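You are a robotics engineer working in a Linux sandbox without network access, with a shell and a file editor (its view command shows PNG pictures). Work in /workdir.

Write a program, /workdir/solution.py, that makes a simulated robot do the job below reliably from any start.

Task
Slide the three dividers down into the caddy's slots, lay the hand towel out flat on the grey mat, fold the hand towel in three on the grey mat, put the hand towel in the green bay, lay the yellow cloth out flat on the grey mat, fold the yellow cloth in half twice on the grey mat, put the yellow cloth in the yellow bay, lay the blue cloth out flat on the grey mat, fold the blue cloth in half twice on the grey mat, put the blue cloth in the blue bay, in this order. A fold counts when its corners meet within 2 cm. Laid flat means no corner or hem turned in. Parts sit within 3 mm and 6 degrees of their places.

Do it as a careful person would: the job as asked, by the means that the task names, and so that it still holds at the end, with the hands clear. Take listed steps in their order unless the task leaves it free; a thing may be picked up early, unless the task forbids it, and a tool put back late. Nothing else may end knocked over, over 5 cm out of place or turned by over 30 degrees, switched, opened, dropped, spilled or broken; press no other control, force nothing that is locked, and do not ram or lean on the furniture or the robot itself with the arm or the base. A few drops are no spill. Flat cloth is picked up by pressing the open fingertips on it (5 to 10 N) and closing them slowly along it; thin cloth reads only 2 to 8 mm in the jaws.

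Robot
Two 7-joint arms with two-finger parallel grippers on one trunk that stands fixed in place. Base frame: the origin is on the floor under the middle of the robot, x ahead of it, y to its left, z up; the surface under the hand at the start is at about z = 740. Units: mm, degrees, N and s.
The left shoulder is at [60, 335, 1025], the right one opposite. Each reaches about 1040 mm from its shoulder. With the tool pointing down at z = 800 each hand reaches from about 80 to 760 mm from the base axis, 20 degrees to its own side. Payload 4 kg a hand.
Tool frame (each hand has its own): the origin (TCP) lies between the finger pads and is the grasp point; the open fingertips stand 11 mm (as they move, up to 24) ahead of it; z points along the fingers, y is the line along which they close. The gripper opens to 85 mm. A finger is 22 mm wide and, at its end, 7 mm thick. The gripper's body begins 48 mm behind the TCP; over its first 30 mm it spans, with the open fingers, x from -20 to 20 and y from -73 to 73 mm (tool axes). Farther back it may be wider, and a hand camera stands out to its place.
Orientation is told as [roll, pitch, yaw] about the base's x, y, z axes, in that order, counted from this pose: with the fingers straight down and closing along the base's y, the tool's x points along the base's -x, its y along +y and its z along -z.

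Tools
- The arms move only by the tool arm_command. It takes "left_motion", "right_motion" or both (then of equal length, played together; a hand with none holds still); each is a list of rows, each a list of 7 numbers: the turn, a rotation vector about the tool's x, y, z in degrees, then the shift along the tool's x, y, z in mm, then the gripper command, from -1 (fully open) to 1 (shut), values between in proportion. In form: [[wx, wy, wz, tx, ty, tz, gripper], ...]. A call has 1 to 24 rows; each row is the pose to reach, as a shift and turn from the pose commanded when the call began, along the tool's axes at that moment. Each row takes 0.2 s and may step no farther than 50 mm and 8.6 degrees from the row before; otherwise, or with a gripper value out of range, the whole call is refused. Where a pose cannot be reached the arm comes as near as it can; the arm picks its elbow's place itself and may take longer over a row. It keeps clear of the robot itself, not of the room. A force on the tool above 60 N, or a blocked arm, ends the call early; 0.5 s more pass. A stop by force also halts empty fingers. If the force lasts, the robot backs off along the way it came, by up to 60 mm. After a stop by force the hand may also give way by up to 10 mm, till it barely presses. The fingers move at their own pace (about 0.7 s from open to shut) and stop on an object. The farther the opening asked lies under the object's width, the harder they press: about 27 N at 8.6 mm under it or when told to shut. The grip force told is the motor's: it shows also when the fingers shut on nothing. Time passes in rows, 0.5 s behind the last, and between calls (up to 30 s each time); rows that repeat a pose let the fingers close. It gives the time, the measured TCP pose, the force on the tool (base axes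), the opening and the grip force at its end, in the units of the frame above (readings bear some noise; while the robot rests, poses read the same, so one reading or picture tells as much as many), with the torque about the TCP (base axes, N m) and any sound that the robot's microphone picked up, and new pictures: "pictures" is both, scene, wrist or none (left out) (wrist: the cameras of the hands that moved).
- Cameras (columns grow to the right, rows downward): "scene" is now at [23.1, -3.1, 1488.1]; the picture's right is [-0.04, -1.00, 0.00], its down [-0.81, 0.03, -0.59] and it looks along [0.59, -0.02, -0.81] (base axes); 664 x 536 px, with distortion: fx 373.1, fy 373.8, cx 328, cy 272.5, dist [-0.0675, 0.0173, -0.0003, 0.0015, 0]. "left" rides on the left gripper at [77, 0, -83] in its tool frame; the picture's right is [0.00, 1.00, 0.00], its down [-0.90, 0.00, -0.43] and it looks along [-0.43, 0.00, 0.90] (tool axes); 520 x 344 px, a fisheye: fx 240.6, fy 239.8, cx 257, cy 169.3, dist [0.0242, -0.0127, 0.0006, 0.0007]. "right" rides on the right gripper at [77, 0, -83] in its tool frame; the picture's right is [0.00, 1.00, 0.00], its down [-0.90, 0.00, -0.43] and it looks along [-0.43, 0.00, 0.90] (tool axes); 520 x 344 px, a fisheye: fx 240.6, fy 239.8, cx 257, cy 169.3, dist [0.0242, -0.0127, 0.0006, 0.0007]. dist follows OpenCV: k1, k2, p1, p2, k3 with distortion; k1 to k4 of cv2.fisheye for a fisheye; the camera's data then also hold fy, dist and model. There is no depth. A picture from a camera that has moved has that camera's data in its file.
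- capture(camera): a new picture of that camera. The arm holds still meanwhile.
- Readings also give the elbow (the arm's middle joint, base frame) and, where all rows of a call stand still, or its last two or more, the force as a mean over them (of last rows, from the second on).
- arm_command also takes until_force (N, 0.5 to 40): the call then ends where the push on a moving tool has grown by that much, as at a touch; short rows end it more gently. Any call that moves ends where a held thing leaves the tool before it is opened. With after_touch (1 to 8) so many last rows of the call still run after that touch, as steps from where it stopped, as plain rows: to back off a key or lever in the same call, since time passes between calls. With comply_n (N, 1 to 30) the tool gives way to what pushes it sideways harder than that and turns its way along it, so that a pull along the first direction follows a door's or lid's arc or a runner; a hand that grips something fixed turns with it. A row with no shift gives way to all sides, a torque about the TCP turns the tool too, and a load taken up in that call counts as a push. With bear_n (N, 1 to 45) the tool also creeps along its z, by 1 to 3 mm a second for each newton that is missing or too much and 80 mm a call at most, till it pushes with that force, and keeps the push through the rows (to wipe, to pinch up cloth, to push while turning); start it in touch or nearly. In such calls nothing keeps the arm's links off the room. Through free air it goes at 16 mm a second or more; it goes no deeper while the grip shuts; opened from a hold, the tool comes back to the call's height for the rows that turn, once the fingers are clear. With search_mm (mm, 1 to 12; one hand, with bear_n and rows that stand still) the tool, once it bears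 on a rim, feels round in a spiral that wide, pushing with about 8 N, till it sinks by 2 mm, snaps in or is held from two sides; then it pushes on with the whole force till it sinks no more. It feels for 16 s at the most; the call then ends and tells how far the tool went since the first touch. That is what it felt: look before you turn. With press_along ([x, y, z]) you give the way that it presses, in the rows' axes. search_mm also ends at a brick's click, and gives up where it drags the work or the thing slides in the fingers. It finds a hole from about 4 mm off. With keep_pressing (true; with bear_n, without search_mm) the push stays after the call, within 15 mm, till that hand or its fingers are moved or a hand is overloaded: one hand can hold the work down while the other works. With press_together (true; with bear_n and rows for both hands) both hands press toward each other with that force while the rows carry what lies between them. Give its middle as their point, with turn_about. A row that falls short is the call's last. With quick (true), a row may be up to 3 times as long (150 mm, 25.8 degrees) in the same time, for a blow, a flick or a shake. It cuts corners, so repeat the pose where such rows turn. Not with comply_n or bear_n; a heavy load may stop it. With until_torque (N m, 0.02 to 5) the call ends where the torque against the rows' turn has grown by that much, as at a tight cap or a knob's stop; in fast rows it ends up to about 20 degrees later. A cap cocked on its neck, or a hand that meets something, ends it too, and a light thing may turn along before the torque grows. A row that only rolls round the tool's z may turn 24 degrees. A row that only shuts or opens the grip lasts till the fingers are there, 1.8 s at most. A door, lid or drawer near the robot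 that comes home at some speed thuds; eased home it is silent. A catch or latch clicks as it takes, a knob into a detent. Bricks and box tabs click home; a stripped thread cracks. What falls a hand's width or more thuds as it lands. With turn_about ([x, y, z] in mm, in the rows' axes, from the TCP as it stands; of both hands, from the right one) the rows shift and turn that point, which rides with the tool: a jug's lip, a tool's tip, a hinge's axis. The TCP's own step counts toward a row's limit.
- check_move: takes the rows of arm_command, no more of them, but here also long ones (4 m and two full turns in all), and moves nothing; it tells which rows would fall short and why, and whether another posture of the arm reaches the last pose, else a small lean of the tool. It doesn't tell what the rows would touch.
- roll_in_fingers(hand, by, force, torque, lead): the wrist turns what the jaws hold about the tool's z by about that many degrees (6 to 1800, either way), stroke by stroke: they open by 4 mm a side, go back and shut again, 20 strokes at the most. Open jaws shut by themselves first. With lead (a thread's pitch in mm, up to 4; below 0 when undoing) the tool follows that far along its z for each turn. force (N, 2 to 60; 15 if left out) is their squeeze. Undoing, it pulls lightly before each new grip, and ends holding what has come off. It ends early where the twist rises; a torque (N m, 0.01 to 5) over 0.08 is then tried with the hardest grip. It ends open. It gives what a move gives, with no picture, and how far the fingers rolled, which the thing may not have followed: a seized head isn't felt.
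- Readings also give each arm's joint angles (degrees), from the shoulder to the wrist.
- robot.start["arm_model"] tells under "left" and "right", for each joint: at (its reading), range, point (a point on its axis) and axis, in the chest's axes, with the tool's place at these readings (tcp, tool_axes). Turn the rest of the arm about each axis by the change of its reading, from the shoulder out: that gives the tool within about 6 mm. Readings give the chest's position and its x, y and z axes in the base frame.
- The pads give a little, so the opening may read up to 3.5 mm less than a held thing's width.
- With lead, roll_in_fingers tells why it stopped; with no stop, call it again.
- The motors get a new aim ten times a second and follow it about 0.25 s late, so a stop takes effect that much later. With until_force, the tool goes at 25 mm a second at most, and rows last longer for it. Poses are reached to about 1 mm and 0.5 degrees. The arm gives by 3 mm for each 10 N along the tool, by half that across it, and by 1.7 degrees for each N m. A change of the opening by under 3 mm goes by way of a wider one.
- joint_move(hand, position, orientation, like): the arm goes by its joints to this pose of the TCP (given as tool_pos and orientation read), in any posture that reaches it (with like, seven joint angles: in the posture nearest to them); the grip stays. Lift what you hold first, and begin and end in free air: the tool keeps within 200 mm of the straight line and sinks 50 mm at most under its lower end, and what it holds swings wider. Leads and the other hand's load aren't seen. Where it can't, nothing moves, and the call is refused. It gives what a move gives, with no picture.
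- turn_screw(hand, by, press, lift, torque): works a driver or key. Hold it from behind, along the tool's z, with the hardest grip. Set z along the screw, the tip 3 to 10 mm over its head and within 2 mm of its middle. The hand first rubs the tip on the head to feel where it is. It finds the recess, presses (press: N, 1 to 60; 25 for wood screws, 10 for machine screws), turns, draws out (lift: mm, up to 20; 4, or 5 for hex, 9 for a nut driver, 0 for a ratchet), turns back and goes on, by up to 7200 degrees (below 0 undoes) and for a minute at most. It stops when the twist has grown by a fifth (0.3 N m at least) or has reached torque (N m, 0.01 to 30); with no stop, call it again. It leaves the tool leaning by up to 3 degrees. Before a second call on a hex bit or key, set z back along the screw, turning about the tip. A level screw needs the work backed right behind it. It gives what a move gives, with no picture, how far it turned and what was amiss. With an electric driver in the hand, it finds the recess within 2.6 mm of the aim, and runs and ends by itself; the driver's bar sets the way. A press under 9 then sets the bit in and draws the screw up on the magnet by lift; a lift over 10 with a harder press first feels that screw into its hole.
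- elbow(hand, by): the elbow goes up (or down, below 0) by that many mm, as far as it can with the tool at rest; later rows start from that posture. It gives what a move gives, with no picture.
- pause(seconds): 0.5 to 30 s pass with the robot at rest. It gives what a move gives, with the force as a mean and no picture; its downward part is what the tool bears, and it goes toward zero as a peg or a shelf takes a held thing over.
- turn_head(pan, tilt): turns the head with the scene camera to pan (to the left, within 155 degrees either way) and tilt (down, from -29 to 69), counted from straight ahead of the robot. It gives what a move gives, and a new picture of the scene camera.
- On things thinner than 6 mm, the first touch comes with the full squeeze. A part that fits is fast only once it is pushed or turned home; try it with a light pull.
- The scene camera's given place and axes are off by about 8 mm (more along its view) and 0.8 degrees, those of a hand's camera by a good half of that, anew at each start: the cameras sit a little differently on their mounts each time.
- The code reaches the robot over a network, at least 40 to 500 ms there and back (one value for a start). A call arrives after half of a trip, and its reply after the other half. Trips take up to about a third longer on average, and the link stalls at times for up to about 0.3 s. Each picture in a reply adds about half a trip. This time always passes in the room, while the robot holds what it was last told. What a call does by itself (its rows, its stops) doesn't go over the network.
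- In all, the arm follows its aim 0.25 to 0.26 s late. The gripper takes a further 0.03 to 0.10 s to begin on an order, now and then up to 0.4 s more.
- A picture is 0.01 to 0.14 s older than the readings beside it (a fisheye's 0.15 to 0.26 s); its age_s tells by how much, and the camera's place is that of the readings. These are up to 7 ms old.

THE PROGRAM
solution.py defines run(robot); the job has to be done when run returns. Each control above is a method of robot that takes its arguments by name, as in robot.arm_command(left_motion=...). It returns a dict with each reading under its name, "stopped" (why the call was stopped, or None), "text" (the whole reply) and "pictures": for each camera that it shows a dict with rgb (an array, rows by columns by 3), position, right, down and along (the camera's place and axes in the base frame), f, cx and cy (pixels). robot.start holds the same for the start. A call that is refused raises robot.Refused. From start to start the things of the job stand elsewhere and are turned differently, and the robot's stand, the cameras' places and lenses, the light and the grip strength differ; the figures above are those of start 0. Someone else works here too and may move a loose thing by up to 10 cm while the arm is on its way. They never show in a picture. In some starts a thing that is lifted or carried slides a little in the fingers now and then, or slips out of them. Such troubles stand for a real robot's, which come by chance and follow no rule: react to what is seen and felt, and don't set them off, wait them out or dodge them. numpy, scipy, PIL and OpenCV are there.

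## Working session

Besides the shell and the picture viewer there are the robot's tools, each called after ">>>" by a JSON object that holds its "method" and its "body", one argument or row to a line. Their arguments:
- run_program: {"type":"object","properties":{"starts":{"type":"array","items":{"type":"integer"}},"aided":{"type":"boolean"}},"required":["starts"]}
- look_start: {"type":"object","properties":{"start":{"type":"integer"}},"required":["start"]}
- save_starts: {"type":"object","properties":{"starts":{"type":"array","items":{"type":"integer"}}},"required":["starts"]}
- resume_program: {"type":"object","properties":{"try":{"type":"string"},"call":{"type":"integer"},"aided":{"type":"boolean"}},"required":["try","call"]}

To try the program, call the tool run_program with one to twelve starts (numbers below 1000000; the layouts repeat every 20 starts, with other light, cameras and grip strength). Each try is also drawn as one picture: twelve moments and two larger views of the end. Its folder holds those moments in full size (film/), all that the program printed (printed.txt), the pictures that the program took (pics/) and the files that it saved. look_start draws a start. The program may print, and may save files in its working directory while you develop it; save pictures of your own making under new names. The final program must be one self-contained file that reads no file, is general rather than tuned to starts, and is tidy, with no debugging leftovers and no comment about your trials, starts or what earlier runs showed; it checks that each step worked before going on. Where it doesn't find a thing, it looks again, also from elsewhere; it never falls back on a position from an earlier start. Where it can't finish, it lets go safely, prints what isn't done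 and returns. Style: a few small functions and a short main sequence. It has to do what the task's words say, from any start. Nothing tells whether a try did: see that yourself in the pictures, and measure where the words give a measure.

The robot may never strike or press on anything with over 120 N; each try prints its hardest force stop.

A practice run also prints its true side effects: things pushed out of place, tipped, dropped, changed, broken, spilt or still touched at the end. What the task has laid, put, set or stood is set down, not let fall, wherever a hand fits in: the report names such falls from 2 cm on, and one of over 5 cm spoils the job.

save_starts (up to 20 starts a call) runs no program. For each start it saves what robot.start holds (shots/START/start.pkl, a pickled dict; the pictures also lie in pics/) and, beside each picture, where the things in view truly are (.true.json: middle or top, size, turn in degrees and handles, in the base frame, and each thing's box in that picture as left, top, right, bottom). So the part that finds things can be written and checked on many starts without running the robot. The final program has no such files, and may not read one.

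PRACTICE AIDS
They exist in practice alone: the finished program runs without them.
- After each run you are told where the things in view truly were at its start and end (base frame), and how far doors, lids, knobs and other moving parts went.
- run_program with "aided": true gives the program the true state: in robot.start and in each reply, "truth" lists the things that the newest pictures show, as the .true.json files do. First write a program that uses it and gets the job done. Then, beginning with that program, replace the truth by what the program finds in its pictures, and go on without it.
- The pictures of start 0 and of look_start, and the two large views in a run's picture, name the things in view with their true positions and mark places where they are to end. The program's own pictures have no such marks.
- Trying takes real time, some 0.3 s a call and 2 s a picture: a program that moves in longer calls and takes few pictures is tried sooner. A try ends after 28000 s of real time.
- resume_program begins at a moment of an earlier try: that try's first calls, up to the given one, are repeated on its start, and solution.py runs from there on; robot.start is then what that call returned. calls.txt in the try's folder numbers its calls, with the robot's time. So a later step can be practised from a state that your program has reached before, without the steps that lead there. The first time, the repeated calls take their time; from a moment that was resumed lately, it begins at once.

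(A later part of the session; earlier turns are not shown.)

```bash
cd /workdir && cat src/base.py src/vision.py src/rig.py
```

```text
"""Slides three dividers into the caddy, then spreads, folds and stows the hand towel and two cloths.

Lengths are in mm and angles in degrees. A hand's pose is [x, y, z, roll, pitch, yaw], as the robot reads it;
a thing's pose on the table is [x, y, yaw].
"""
from collections import namedtuple

import cv2
import numpy as np
from scipy import ndimage
from scipy.optimize import least_squares, minimize
from scipy.spatial.transform import Rotation

HANDS = ("left", "right")
SIDE = {"left": 1, "right": -1}
SHOULDER = {"left": np.array([60.0, 335.0, 1025.0]), "right": np.array([60.0, -335.0, 1025.0])}
PARK = {"left": np.array([330.0, 560.0, 1020.0, 0, 0, 130.0]), "right": np.array([380.0, -400.0, 1020.0, 0, 0, -110.0])}
UPPER_ARM, FOREARM, WRIST = 421.0, 314.0, 310.0
ARM_SPAN = 718.0                    # the farthest that a wrist is sent from its shoulder
TIP = 23.0                          # the nearly shut fingertips stand this far ahead of the TCP
OPEN = 85.0


class Trouble(Exception):
    """A step did not work out."""


# ---------------------------------------------------------------- geometry

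def heading(degrees):
    return np.array([np.cos(np.radians(degrees)), np.sin(np.radians(degrees))])


def bearing(vector):
    return np.degrees(np.arctan2(vector[1], vector[0]))


def wrap(degrees, period=360):
    return (degrees + period / 2) % period - period / 2


def length(vectors):
    return np.linalg.norm(vectors, axis=-1)


def unit(vector):
    return vector / (length(vector) + 1e-9)


def placed(pose, points):
    """Plane points, given in the frame of a thing at pose, in the base frame."""
    c, s = heading(pose[2])
    return np.asarray(points, float) @ np.array([[c, s], [-s, c]]) + pose[:2]


def local(pose, points):
    """The inverse of placed."""
    return placed([0, 0, -pose[2]], np.asarray(points, float)[..., :2] - pose[:2])


def at_height(points, z):
    points = np.asarray(points, float)[..., :2]
    return np.concatenate([points, np.broadcast_to(z, points.shape[:-1])[..., None]], -1)


def grid(low, high, cell):
    return np.stack(np.meshgrid(*[np.arange(a, b + cell / 2, cell) for a, b in zip(low, high)], indexing="ij"), -1)


def tool_axes(pose):
    (cr, cp, cy), (sr, sp, sy) = heading(np.asarray(pose[3:], float))
    return np.array([[-cy * cp, cy * sp * sr - sy * cr, -cy * sp * cr - sy * sr],
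                     [-sy * cp, sy * sp * sr + cy * cr, -sy * sp * cr + cy * sr],
                     [sp, cp * sr, -cp * cr]])


def shifted(pose, dx=0.0, dy=0.0, dz=0.0):
    return np.asarray(pose, float) + [dx, dy, dz, 0, 0, 0]


def wind(hand, pose):
    """How far the wrist is wound, 0 to 360: at either end its last joint meets a stop."""
    return (SIDE[hand] * (pose[5] - bearing(pose[:2] - SHOULDER[hand][:2])) + 10) % 360


def strain(hand, pose):
    """0 for a pose that the arm reaches with ease and its elbow up, else about how many mm or degrees are lacking."""
    fingers = tool_axes(pose)[:, 2]
    arm = pose[:3] - WRIST * fingers - SHOULDER[hand]
    span = length(arm)
    cosine = (span ** 2 + FOREARM ** 2 - UPPER_ARM ** 2) / (2 * span * FOREARM)
    slope = np.arcsin(arm[2] / span) - np.arccos(np.clip(cosine, -1, 1))
    bend = np.degrees(np.arccos(np.clip(fingers @ [*np.cos(slope) * unit(arm[:2]), np.sin(slope)], -1, 1)))
    return max(span - ARM_SPAN, 0) + max(275 - span, 0) + max(abs(wind(hand, pose) - 183) - 150, 0) + max(bend - 108, 0)


# ---------------------------------------------------------------- pictures

AXES = ("right", "down", "along")


class View:
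    """A picture with its camera; mount is the camera's error (turn in rad, shift in mm, camera axes)."""

    def __init__(self, picture, mount=np.zeros(6)):
        self.rgb = picture["rgb"]
        axes = np.column_stack([picture[k] for k in AXES])
        self.axes = axes @ Rotation.from_rotvec(mount[:3]).as_matrix()
        self.origin = np.asarray(picture["position"]) + axes @ mount[3:]
        self.focal = np.array([picture["f"], picture.get("fy", picture["f"])])
        self.centre = np.array([picture["cx"], picture["cy"]])
        self.dist = np.asarray(picture.get("dist", np.zeros(5)), float)
        self.fisheye = picture.get("model") == "fisheye"
        rows, columns = np.indices(self.rgb.shape[:2])
        aside, below = np.abs(columns - self.centre[0]), rows - self.centre[1]
        inside = (np.hypot(aside, below) < 250) & (below < np.where(aside < 62, 140, np.clip(aside - 80, 32, 85)))
        self.clear = np.float32(inside | (not self.fisheye))    # 0 where a hand's open fingers or the lens's rim show

    def project(self, points):
        """Pixels of base-frame points; those behind the camera land far outside the picture."""
        q = (np.asarray(points, float) - self.origin) @ self.axes
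        if self.fisheye:
            r = np.hypot(q[..., 0], q[..., 1]) + 1e-9
            a = np.arctan2(r, q[..., 2])
            bent = a * np.polyval([*self.dist[3::-1], 1], np.minimum(a, 1.4) ** 2)
            flat = q[..., :2] * (bent / r)[..., None]
        else:
            k1, k2, p1, p2, k3 = self.dist
            x, y = np.moveaxis(q[..., :2] / np.maximum(q[..., 2:], 1e-3), -1, 0)
            s = np.minimum(x * x + y * y, 3.0)
            gain = 1 + s * (k1 + s * (k2 + s * k3))
            flat = np.stack([x * gain + 2 * p1 * x * y + p2 * (s + 2 * x * x),
                             y * gain + 2 * p2 * x * y + p1 * (s + 2 * y * y)], -1)
        return np.clip(flat * self.focal + self.centre, -1e4, 1e4)

    def rays(self, pixels):
        flat = ((np.asarray(pixels, float) - self.centre) / self.focal).reshape(-1, 1, 2)
        undo = cv2.fisheye.undistortPoints if self.fisheye else cv2.undistortPoints
        flat = undo(flat, np.eye(3), self.dist).reshape(-1, 2)
        rays = np.column_stack([flat, np.ones(len(flat))]) @ self.axes.T
        return (rays / np.linalg.norm(rays, axis=1, keepdims=True)).reshape(*np.shape(pixels)[:-1], 3)

    def on_level(self, pixels, z):
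        rays = self.rays(pixels)
        return self.origin + rays * ((z - self.origin[2]) / rays[..., 2:])

    def sample(self, image, points, outside=0):
        """The values of image, a picture of this camera, at a grid of base-frame points."""
        pixels = self.project(points).astype(np.float32)
        return cv2.remap(image, pixels[..., 0], pixels[..., 1], cv2.INTER_LINEAR, borderValue=outside)


def tint(rgb, colour):
    """How strongly each pixel has this colour: 0 or less for grey, over 0.2 for a bay or a cloth."""
    r, g, b = np.moveaxis(rgb.astype(np.float32), -1, 0)
    lead = {"green": g - np.maximum(r, b), "blue": np.minimum(b - g, (b - r) / 2),
            "yellow": (np.minimum(r, g) - b - 1.5 * np.abs(r - g)) * 0.8}[colour]
    return lead / (np.maximum(np.maximum(r, g), b) + 8)


def lightness(rgb):
    """Brightness, in which the bays' colours count about as light as the mat."""
    return (rgb * np.float32([1.3, 1.15, 1.0])).max(-1) + 1


def darkness(rgb):
    """1 where a pixel is as dark as a divider's face, 0 where it is as light as the mat, a bay or their shadows."""
    light = lightness(rgb)
    return np.clip((0.6 - light / np.percentile(light, 72)) / 0.2, 0, 1).astype(np.float32)


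def matches(image, points, pattern, reach, yaws):
    """At each of a grid of points: how well pattern (weights over its own plane) fits the image, and at which yaw."""
    cell = points[1, 0, 0] - points[0, 0, 0]
    rim = np.round(np.asarray(reach) / cell).astype(int)
    padded = cv2.copyMakeBorder(image.astype(np.float32), rim[0], rim[0], rim[1], rim[1], cv2.BORDER_CONSTANT)
    around = grid(-rim * cell, rim * cell, cell)
    scores, turns = np.full(points.shape[:2], -np.inf), np.zeros(points.shape[:2])
    for yaw in yaws:
        weights = pattern(local([0, 0, yaw], around)).astype(np.float32)
        score = cv2.matchTemplate(padded, weights, cv2.TM_CCORR) / weights.clip(0).sum()
        turns[score > scores] = yaw
        scores = np.maximum(scores, score)
    return scores, turns


def peak(points, scores, turns):
    spot = np.unravel_index(scores.argmax(), scores.shape)
    return np.array([*points[spot], turns[spot]]), scores[spot]


def lookup(image, points, spots):
    """The values at spots of an image that lies over a grid of points."""
    index = (np.asarray(spots) - points[0, 0]) / (points[1, 0, 0] - points[0, 0, 0])
    return ndimage.map_coordinates(image, np.moveaxis(index, -1, 0), np.float32, order=1, mode="nearest")


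def fit_box(image, points, pose, half, give=(0, 0)):
    """Refines the pose of a box that is 1 in the image; a half size may change where give is 1.

    Returns the pose, the half sizes and the contrast across the outline.
    """
    def contrast(x):
        border = outline * (half + give * x[3:])
        inner, outer = (lookup(smooth, points, placed(x[:3], border + k * normals)) for k in (-1.3 * cell, 1.3 * cell))
        return np.mean(inner - outer)

    long, short = np.linspace(-0.94, 0.94, 24), np.linspace(-0.6, 0.6, 8)
    outline = np.array([(u, k) for k in (-1, 1) for u in long] + [(k, v) for k in (-1, 1) for v in short])
    normals = np.trunc(outline)
    smooth, cell = ndimage.gaussian_filter(image, 0.9), points[1, 0, 0] - points[0, 0, 0]
    x = np.array([*pose, 0, 0])
    for step in (3.0, 1.0):
        simplex = x + step * np.vstack([np.zeros(5), np.diag([1, 1, 0.6, 1, 1])])
        x = minimize(lambda x: -contrast(x), x, method="Nelder-Mead", options={"initial_simplex": simplex}).x
    return x[:3], half + give * x[3:], contrast(x)


# ---------------------------------------------------------------- the robot

class Rig:
    """The robot, driven by poses in the base frame."""

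    def __init__(self, robot):
        self.robot, self.last = robot, robot.start
        self.opening = dict.fromkeys(HANDS, OPEN)
        self.mounts = {camera: np.zeros(6) for camera in (*HANDS, "scene")}
        self.seats = {}
        for hand in HANDS:
            picture, pose = robot.start["pictures"][hand], self.pose(hand)
            self.seats[hand] = np.array([picture["position"] - pose[:3], *[picture[k] for k in AXES]]) @ tool_axes(pose)

    def pose(self, hand):
        return np.array([*self.last[hand + "_tool_pos"], *self.last[hand + "_orientation"]], float)

    def width(self, hand):
        return self.last[hand + "_width"]

    def force(self, hand):
        return np.array(self.last.get(hand + "_mean force", self.last[hand + "_contact_force"]), float)

    def unwound(self, hand, poses):
        """The hand's pose and then these, with yaws that lead the wrist round the way that is free."""
        path = np.vstack([self.pose(hand), poses])
        winds = np.array([wind(hand, pose) for pose in path])
        guess = 185 - self.last[hand + "_joint angles"][6]
        winds[0] = guess + wrap(winds[0] - guess)
        for i in range(1, len(path)):
            short = wrap(path[i, 5] - path[i - 1, 5])
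            near = winds[i - 1] + SIDE[hand] * short
            winds[i] = near + wrap(winds[i] - near) if abs(short) < 20 else winds[i]
            path[i, 5] = path[i - 1, 5] + short + SIDE[hand] * 360 * round((winds[i] - near) / 360)
        return path

    def move(self, goals, speed=220.0, opening=None, rest=0, **options):
        """Takes the hands together through their poses (one or a list each). Tells why it stopped early, or None."""
        paths = {hand: self.unwound(hand, poses) for hand, poses in goals.items()}
        steps = [np.diff(path, axis=0) for path in paths.values()]
        counts = np.max([np.maximum(length(s[:, :3]) / (0.2 * speed), length(s[:, 3:]) / 7.0) for s in steps], axis=0)
        marks = np.concatenate([i + np.arange(1, n + 1) / n for i, n in enumerate(np.ceil(counts + 1e-6))])
        marks = np.concatenate([marks, marks[-1:].repeat(rest)])
        self.opening.update({hand: opening for hand in goals if opening is not None})
        for part in np.array_split(marks, -(-len(marks) // 24)):
            rows = {hand: self.rows(hand, [[np.interp(t, range(len(path)), c) for c in path.T] for t in part])
                    for hand, path in paths.items()}
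            if self.command(rows, **options):
                break
        return self.last["stopped"]

    def swing(self, hand, pose):
        """Takes a hand through free air to a pose, into the posture with the elbow up, which plain moves drift away from."""
        like = [-SIDE[hand] * bearing(pose[:2] - SHOULDER[hand][:2]) - 10, 35, -12, 85, 5, 60, 185 - wind(hand, pose)]
        try:
            self.last = self.robot.joint_move(hand=hand, position=pose[:3].tolist(), orientation=wrap(pose[3:]).tolist(),
                                              like=list(map(float, like)))
        except self.robot.Refused:
            self.move({hand: pose})

    def rows(self, hand, poses):
        """Rows for arm_command; if the arm lags far behind the first pose, the gap is closed bit by bit."""
        now = self.pose(hand)
        axes, rows = tool_axes(now), []
        for pose in np.asarray(poses):
            turn = Rotation.from_matrix(axes.T @ tool_axes(pose)).as_rotvec(degrees=True)
            row = np.concatenate([turn, (pose[:3] - now[:3]) @ axes])
            before = rows[-1] if rows else np.zeros(6)
            step = row - before
            rows.append(before + step / max(1.0, length(step[:3]) / 8.4, length(step[3:]) / 49.0))
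        return [[*map(float, row), grip_command(self.opening[hand])] for row in rows]

    def command(self, rows, **options):
        self.last = self.robot.arm_command(**{hand + "_motion": r for hand, r in rows.items()}, **options)
        return self.last["stopped"]

    def grip(self, hands, opening, rows=2, **options):
        """Moves the fingers to an opening, over so many rows, with the hands at rest."""
        ramps = {hand: np.linspace(self.opening[hand], opening, rows + 1)[1:] for hand in hands}
        self.opening.update(dict.fromkeys(hands, opening))
        return self.command({hand: [[0.0] * 6 + [grip_command(w)] for w in [*ramp, opening]]
                             for hand, ramp in ramps.items()}, **options)

    def picture(self, camera):
        """A new picture; a hand's camera is placed by the hand's own reading, so that seeing and moving agree."""
        picture = dict(self.robot.capture(camera=camera)["pictures"][camera])
        if camera in HANDS:
            pose = self.pose(camera)
            seat = self.seats[camera] @ tool_axes(pose).T
            picture.update(zip(AXES, seat[1:]), position=pose[:3] + seat[0])
        return picture

    def look(self, camera):
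        return View(self.picture(camera), self.mounts[camera])

    def viewpoint(self, hand, eye, yaw, pitch=0.0):
        """The hand's pose that has its camera at eye."""
        pose = np.array([0, 0, 0, 0, pitch, yaw], float)
        pose[:3] = eye - tool_axes(pose) @ self.seats[hand][0]
        return pose

    def overlook(self, hand, point, height, yaw, pitch=0.0, aim=16.0):
        """The hand's pose that has its camera so high over a point, which it sees aim degrees off the fingers' line."""
        back = height * np.tan(np.radians(aim - pitch)) * heading(yaw)
        return self.viewpoint(hand, point + np.array([*-back, height]), yaw, pitch)

    def travel(self, goals, clear, **options):
        """Moves the hands by way of the height clear, or higher."""
        routes = {}
        for hand, goal in goals.items():
            now = self.pose(hand)
            routes[hand] = [shifted(now, dz=max(clear - now[2], 0)), shifted(goal, dz=max(clear - goal[2], 0)), goal]
        return self.move(routes, **options)


def grip_command(opening):
    return float(np.clip(1 - 2 * opening / OPEN, -1, 1))
```

```bash
cd /workdir && cat src/caddy.py src/cloth.py
```

```text
# ---------------------------------------------------------------- the caddy

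# In the caddy's own frame: each bay's middle and half sizes, and the middles of the slots.
BAYS = {"green": ((89.0, 0.0), (74.0, 177.0)), "yellow": ((-76.0, -90.0), (87.0, 87.0)),
        "blue": ((-76.0, 90.0), (87.0, 87.0))}
SLOTS = ((13.0, -91.0), (-77.6, 0.0), (13.0, 91.0))
CADDY_HALF = np.array([167.0, 181.0])
POST = np.array([13.0, 0.0])
FLOOR, RIM = 4.0, 34.0              # heights over the mat
# Views for calibration: the camera's place (outward from the shoulder, aside, up) and the wrist's turn.
SURVEY_VIEWS = ((-150, 0, 210, 45), (-50, -140, 170, 100), (0, 0, 230, 150), (90, 0, 190, 200), (-50, 140, 170, 270))
TABLE = grid((100, -800), (1100, 800), 5.0)


def rough_caddy(view, z):
    """The caddy's pose from the pattern of its bays, and the share of that pattern that is seen."""
    top = view.sample(view.rgb, at_height(TABLE, z))
    return peak(TABLE, *matches(np.dstack([tint(top, colour) > 0.17 for colour in BAYS]), TABLE,
                                lambda p: np.dstack([(np.abs(p - mid) < half).all(-1) for mid, half in BAYS.values()]),
                                (250, 250), range(-180, 180, 4)))


def bay_edges(view, pose, z, span):
    """The bays' edges in a picture: points in the caddy's frame, their outward normals, the pixels where they show."""
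    found = []
    eye, steps, light = local(pose, view.origin), np.linspace(-span, span, 41), view.rgb.max(2)
    for colour, (mid, half) in BAYS.items():
        strength = tint(view.rgb, colour)
        for axis, sign in ((0, 1), (0, -1), (1, 1), (1, -1)):
            normal = np.eye(2)[axis] * sign
            along = np.arange(14 - half[1 - axis], half[1 - axis] - 13, 8.0)
            points = mid + normal * half[axis] + np.outer(along, np.eye(2)[1 - axis])
            if CADDY_HALF[axis] - 8 < points[0] @ normal < eye @ normal:
                continue
            points, facing = points[length(points - POST) > 25], (points[0] - eye) @ normal > 25
            lines = at_height(placed(pose, points[:, None] + steps[:, None] * normal), z)
            for point, line, row, lit in zip(points, view.project(lines), view.sample(strength, lines, np.nan),
                                             view.sample(light, lines)):
                dim, coloured = lit.min() < 0.55 * lit[0], row[:5].mean() > 0.17
                row = row * lit if dim else row
                level = row[:5].mean()
                if coloured and np.isfinite(row).all() and row[-3:].min() < level / 3 < row[0] / 2 and (facing or not dim):
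                    k = np.argmax(row < level / 2)
                    share = (row[k - 1] - level / 2) / (row[k - 1] - row[k])
                    found.append((point, normal, line[k - 1] + share * (line[k] - line[k - 1])))
    return [np.array(column) for column in zip(*found)]


def fit_caddy(pictures, pose, z, mount, calibrate=False, spans=(22, 8, 4)):
    """The caddy's pose from one camera's pictures, with that camera's mount; the pose is None if they don't fit."""
    def unpack(x):
        return x[:3], x[4:] if calibrate else mount

    def misfit(x):
        pose, mount = unpack(x)
        errors = [mount / ([0.02] * 3 + [12.0] * 3), [x[3] + 0.4], (pose - start) / [6, 6, 2]]
        for picture, (points, normals, pixels) in edges:
            view = View(picture, mount)
            seen = view.on_level(pixels, z)
            gaps = ((local(pose, seen) - points) * normals).sum(1)
            errors.append(gaps * view.focal[0] / length(seen - view.origin) - x[3])
        return np.concatenate(errors)

    start, x = pose, np.concatenate([pose, [0.0], mount if calibrate else []])
    for span in spans:
        edges = [(p, bay_edges(View(p, unpack(x)[1]), x[:3], z, span)) for p in pictures]
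        edges = [(picture, found) for picture, found in edges if found]
        fit = least_squares(misfit, x, loss="soft_l1", f_scale=0.4, x_scale="jac", max_nfev=25)
        x = fit.x
    near = np.abs(fit.fun[10:]) < 0.8
    sound = edges and near.mean() > 0.5 and np.abs(np.vstack([found[1] for _, found in edges]))[near].sum(0).min() >= 6
    return unpack(x) if sound else (None, mount)


def bare_mat(view, z, caddy):
    """Which points of TABLE show nothing but the mat, which is the plain grey surface round the caddy."""
    top = view.sample(view.rgb, at_height(TABLE, z)).astype(np.float32)
    logs = np.log(cv2.GaussianBlur(top, (0, 0), 0.7) + 4)
    hue = logs[..., ::2] - logs[..., 1:2]
    beyond = (np.abs(local(caddy, TABLE)) - CADDY_HALF).max(-1)
    plain = (ndimage.gaussian_gradient_magnitude(logs[..., 1], 0.7) < 0.035) & (beyond > 0)
    near = plain & (beyond > 30) & (beyond < 250) & (length(hue) < 0.25) & (top.max(-1) > 70)
    return largest(plain & (length(hue - np.median(hue[near], axis=0)) < 0.08))


def largest(mask):
    labels, count = ndimage.label(mask)
    return labels == np.bincount(labels[mask]).argmax() if count else mask


class Room:
    """What is known of the workplace."""

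    def __init__(self, rig):
        self.rig = rig
        self.mat = 740.0
        self.caddy = None
        self.sure = False           # whether a hand's camera has confirmed the caddy's pose
        self.free = None
        self.filled = []

    def park(self, *hands):
        """Lifts the hands clear, and only then opens them and takes them out of the head camera's way."""
        rig = self.rig
        for hand in hands:
            for _ in range(3):
                now = rig.pose(hand)
                if length(now[:3] - PARK[hand][:3]) < 10:
                    break
                clear = shifted(now, dz=max(self.mat + 150 - now[2], 0))
                if now[2] < self.mat + 140 and rig.move({hand: clear}):
                    continue
                if rig.opening[hand] < OPEN:
                    rig.grip([hand], OPEN, rows=1)
                rig.swing(hand, PARK[hand])

    def find_caddy(self):
        """Finds the caddy with the head's camera, turning the head if need be."""
        for turn in (None, (-30, 50), (30, 50), (0, 55)):
            if turn:
                self.rig.last = self.rig.robot.turn_head(pan=turn[0], tilt=turn[1])
            pose, share = rough_caddy(self.rig.look("scene"), self.mat + FLOOR)
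            if share > 0.45:
                if not self.sure or length(pose[:2] - self.caddy[:2]) > 25 or abs(wrap(pose[2] - self.caddy[2])) > 8:
                    self.caddy = pose
                return
        raise Trouble("the caddy is not to be seen")

    def map_mat(self, view):
        """Notes where the mat is free; the faint lines printed on it count as free."""
        bare = bare_mat(view, self.mat, self.caddy)
        self.free = bare | ~ndimage.binary_opening(~bare, np.ones((3, 3)), border_value=1)

    def on_mat(self, points, margin=0):
        """Which points lie within the outline of the free mat and the caddy, or a margin beyond it."""
        known = self.free | (np.abs(local(self.caddy, TABLE)) < CADDY_HALF).all(-1)
        hull = cv2.fillConvexPoly(np.zeros(known.shape, np.float32), cv2.convexHull(cv2.findNonZero(np.uint8(known))), 1)
        return lookup(np.float32(5 * ndimage.distance_transform_edt(hull == 0) <= margin), TABLE, points) > 0.5

    def free_spot(self, half, wish):
        """The middle, nearest to wish, of an upright box of free mat; where there is none, of the freest box."""
        size = 2 * np.round(np.asarray(half) / 5).astype(int) + 1
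        taken = ndimage.uniform_filter((~self.free).astype(np.float32), size, mode="constant", cval=1) * size.prod()
        cost = 20 * np.maximum(taken - 2, 0) + length(TABLE - wish)
        return TABLE[np.unravel_index(cost.argmin(), cost.shape)]

    def feel_floor(self, hand):
        """Learns the mat's height by touching the floor of the green bay."""
        spot = placed(self.caddy, BAYS["green"][0])
        above = np.array([*spot, self.mat + 70, 0, 0, bearing(spot - SHOULDER[hand][:2]) + SIDE[hand] * 70])
        self.rig.travel({hand: above}, self.mat + 130, opening=0)
        if not self.rig.move({hand: shifted(above, dz=-80)}, speed=20, until_force=3):
            raise Trouble("the caddy's floor was not felt")
        self.mat = self.rig.pose(hand)[2] + 0.3 * self.rig.force(hand)[2] - TIP - FLOOR
        self.rig.move({hand: above}, opening=OPEN)

    def calibrate(self, hand):
        """Learns how a hand's camera sits on its mount from several views of the caddy."""
        rig, pictures = self.rig, []
        away = bearing(self.caddy[:2] - SHOULDER[hand][:2])
        for out, aside, height, turn in SURVEY_VIEWS:
            eye = at_height(placed([*self.caddy[:2], away], (out, aside * SIDE[hand])), self.mat + height)
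            rig.move({hand: rig.viewpoint(hand, eye, away + SIDE[hand] * turn)}, opening=OPEN, rest=1)
            pictures.append(rig.picture(hand))
        pose, rig.mounts[hand] = fit_caddy(pictures, self.caddy, self.mat + FLOOR, rig.mounts[hand], True, (30, 12, 6, 4))
        self.sure = pose is not None
        if self.sure:
            self.caddy = pose
        return self.sure

    def survey(self):
        """Finds the caddy and the mat's height, and calibrates the hands' cameras on the caddy."""
        self.park(*HANDS)
        self.find_caddy()
        self.map_mat(self.rig.look("scene"))
        self.feel_floor("right")
        for hand in ("right", "left"):
            for _ in range(3):
                done = self.calibrate(hand)
                self.park(hand)
                if done:
                    break
                self.find_caddy()
            else:
                raise Trouble(f"the {hand} camera could not be calibrated")


# ---------------------------------------------------------------- seeing cloth

SIZES = {"green": (345.0, 300.0), "yellow": (300.0, 300.0), "blue": (280.0, 280.0)}
Corner = namedtuple("Corner", "tip outward score at")


class Outline:
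    """A cloth's outline on the mat, counter-clockwise in steps of 1 mm, with what look like its corners."""

    def __init__(self, mask, points):
        self.mask, self.grid = mask, points
        cell = points[1, 0, 0] - points[0, 0, 0]
        rim = max(cv2.findContours(np.uint8(mask), cv2.RETR_EXTERNAL, cv2.CHAIN_APPROX_NONE)[0], key=len)[:, 0, ::-1]
        rim = ndimage.gaussian_filter1d(points[0, 0] + cell * rim, 1.2, axis=0, mode="wrap")
        rim = np.vstack([rim, rim[:1]])
        rim = rim if cv2.contourArea(np.float32(rim), True) > 0 else rim[::-1]
        run = np.concatenate([[0], length(np.diff(rim, axis=0)).cumsum()])
        self.rim = np.column_stack([np.interp(np.arange(run[-1]), run, column) for column in rim.T])
        self.area = mask.sum() * cell ** 2
        self.middle = points[mask].mean(0)
        turns = wrap(bearing((np.roll(self.rim, -18, 0) - self.rim).T) - bearing((self.rim - np.roll(self.rim, 18, 0)).T))
        peaks = np.flatnonzero((turns == ndimage.maximum_filter1d(turns, 31, mode="wrap")) & (turns > 35))
        self.corners = sorted((self.corner(at) for at in peaks), key=lambda corner: -corner.score)

    def stretch(self, first, last):
        return self.rim.take(range(first, last), 0, mode="wrap")

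    def corner(self, at):
        """A cloth's own corner is sharp and square, with straight edges; a fold's is seldom all of that."""
        arms = [self.stretch(at - 34, at - 4)[::-1], self.stretch(at + 5, at + 35)]
        ways = [unit(arm[15:].mean(0) - arm[:15].mean(0)) for arm in arms]
        normals = np.array([(-way[1], way[0]) for way in ways])
        bent = max(np.std(arm @ normal) for arm, normal in zip(arms, normals))
        tip = np.linalg.lstsq(normals, [arm.mean(0) @ normal for arm, normal in zip(arms, normals)], rcond=None)[0]
        blunt = length(self.stretch(at - 10, at + 10) - tip).min()
        angle = np.degrees(np.arccos(np.clip(ways[0] @ ways[1], -1, 1)))
        score = np.exp(-((angle - 90) / 16) ** 2 - (bent / 0.9) ** 2 - (max(blunt - 2, 0) / 2.5) ** 2)
        return Corner(tip if blunt < 4 else self.rim[at], bearing(-ways[0] - ways[1]), score, at)


def cloth_mask(room, view, colour, points, height=3.0):
    """Which points of a grid show the cloth of this colour, outside the caddy."""
    strength = view.sample(tint(view.rgb, colour) * view.clear, at_height(points, room.mat + height))
    outside = (np.abs(local(room.caddy, points)) > CADDY_HALF + 4).any(-1) & room.on_mat(points, 40)
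    core = largest(ndimage.binary_opening((strength > 0.2) & outside, iterations=2))
    if not core.any():
        return core
    around = ndimage.binary_dilation(core, iterations=8)
    level = (np.median(strength[core]) + np.median(strength[around & ~core])) / 2
    return ndimage.binary_fill_holes(largest((strength > level) & around & outside))


def spot_cloth(room, colour):
    """A cloth's outline as the head's camera sees it, with the hands out of the way."""
    room.park(*HANDS)
    for turn in (None, (25, 50), (-25, 50), (0, 55)):
        if turn:
            room.rig.last = room.rig.robot.turn_head(pan=turn[0], tilt=turn[1])
        view = room.rig.look("scene")
        mask = cloth_mask(room, view, colour, TABLE, 8)
        if mask.sum() > 100:
            room.map_mat(view)
            return Outline(mask, TABLE)
    raise Trouble(f"the {colour} cloth is not to be seen")


def view_cloth(room, colour):
    """A cloth's outline as a hand's camera sees it from above."""
    rig, outline = room.rig, spot_cloth(room, colour)
    hand = min(HANDS, key=lambda h: length(outline.middle - SHOULDER[h][:2]))
    for margin in (30, 60, 90):
        poses = []
        for yaw in range(0, 360, 15):
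            low, high = np.percentile(local([0, 0, yaw], outline.rim), (0, 100), axis=0)
            middle, half = placed([0, 0, yaw], (low + high) / 2), (high - low) / 2 + margin
            for pitch in (0, 10, 20):
                poses.append(rig.overlook(hand, at_height(middle, room.mat), max(2.25 * half[0], 1.3 * half[1], 230), yaw, pitch, 9))
        pose = min(poses, key=lambda p: 10 * strain(hand, p) + p[2] + 2 * abs(p[4] - 10) + 0.2 * abs(wind(hand, p) - 150))
        rig.swing(hand, pose)
        rig.move({hand: pose}, rest=1)
        view, points = rig.look(hand), grid(outline.middle - 330, outline.middle + 330, 1.0)
        mask = cloth_mask(room, view, colour, points)
        if mask.sum() < 2000:
            outline = spot_cloth(room, colour)
            continue
        outline = Outline(mask, points)
        outline.view = view
        if view.sample(cv2.erode(view.clear, np.ones((7, 7)), borderValue=0), at_height(outline.rim, room.mat + 3)[None]).min() > 0.5:
            break
    return outline


# ---------------------------------------------------------------- handling cloth

def reach(hand, point, yaw, rolls=(0,), pitches=range(-20, 41, 5)):
    """The most upright pose in which a hand gets its fingertips to a point."""
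    poses = [np.array([*point, roll, pitch, yaw], float) for roll in rolls for pitch in pitches]
    for pose in poses:
        pose[:3] -= TIP * tool_axes(pose)[:, 2]
    return min(poses, key=lambda pose: 5 * strain(hand, pose) + length(pose[3:5]))


def aloft(hand, point, yaw):
    """As reach, for a hand that may lean any way."""
    return reach(hand, point, yaw, range(-40, 41, 8), range(-24, 49, 8))


def pinch(room, grips, opening=42.0):
    """Presses the hands' open fingertips down at these poses and shuts them slowly. Gives the widths held."""
    rig = room.rig
    rig.travel({hand: shifted(pose, dz=45) for hand, pose in grips.items()}, room.mat + 120, opening=opening)
    for hand, pose in grips.items():
        rig.move({hand: shifted(pose, dz=-8)}, speed=25, until_force=4)
    print("touch", {h: (rig.pose(h) - p, rig.force(h)) for h, p in grips.items()})
    rig.grip(grips, 0, rows=10, bear_n=7)
    rig.move({hand: shifted(rig.pose(hand), dz=25) for hand in grips}, speed=60, rest=1)
    print("pinched", {h: (rig.width(h), rig.last[h + "_grasp_force"]) for h in grips})
    return [rig.width(hand) for hand in grips]


def release(room, hands, opening=30):
    rig = room.rig
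    rig.grip(hands, opening, rows=3)
    rig.move({hand: shifted(rig.pose(hand), dz=60) for hand in hands}, speed=120)
```

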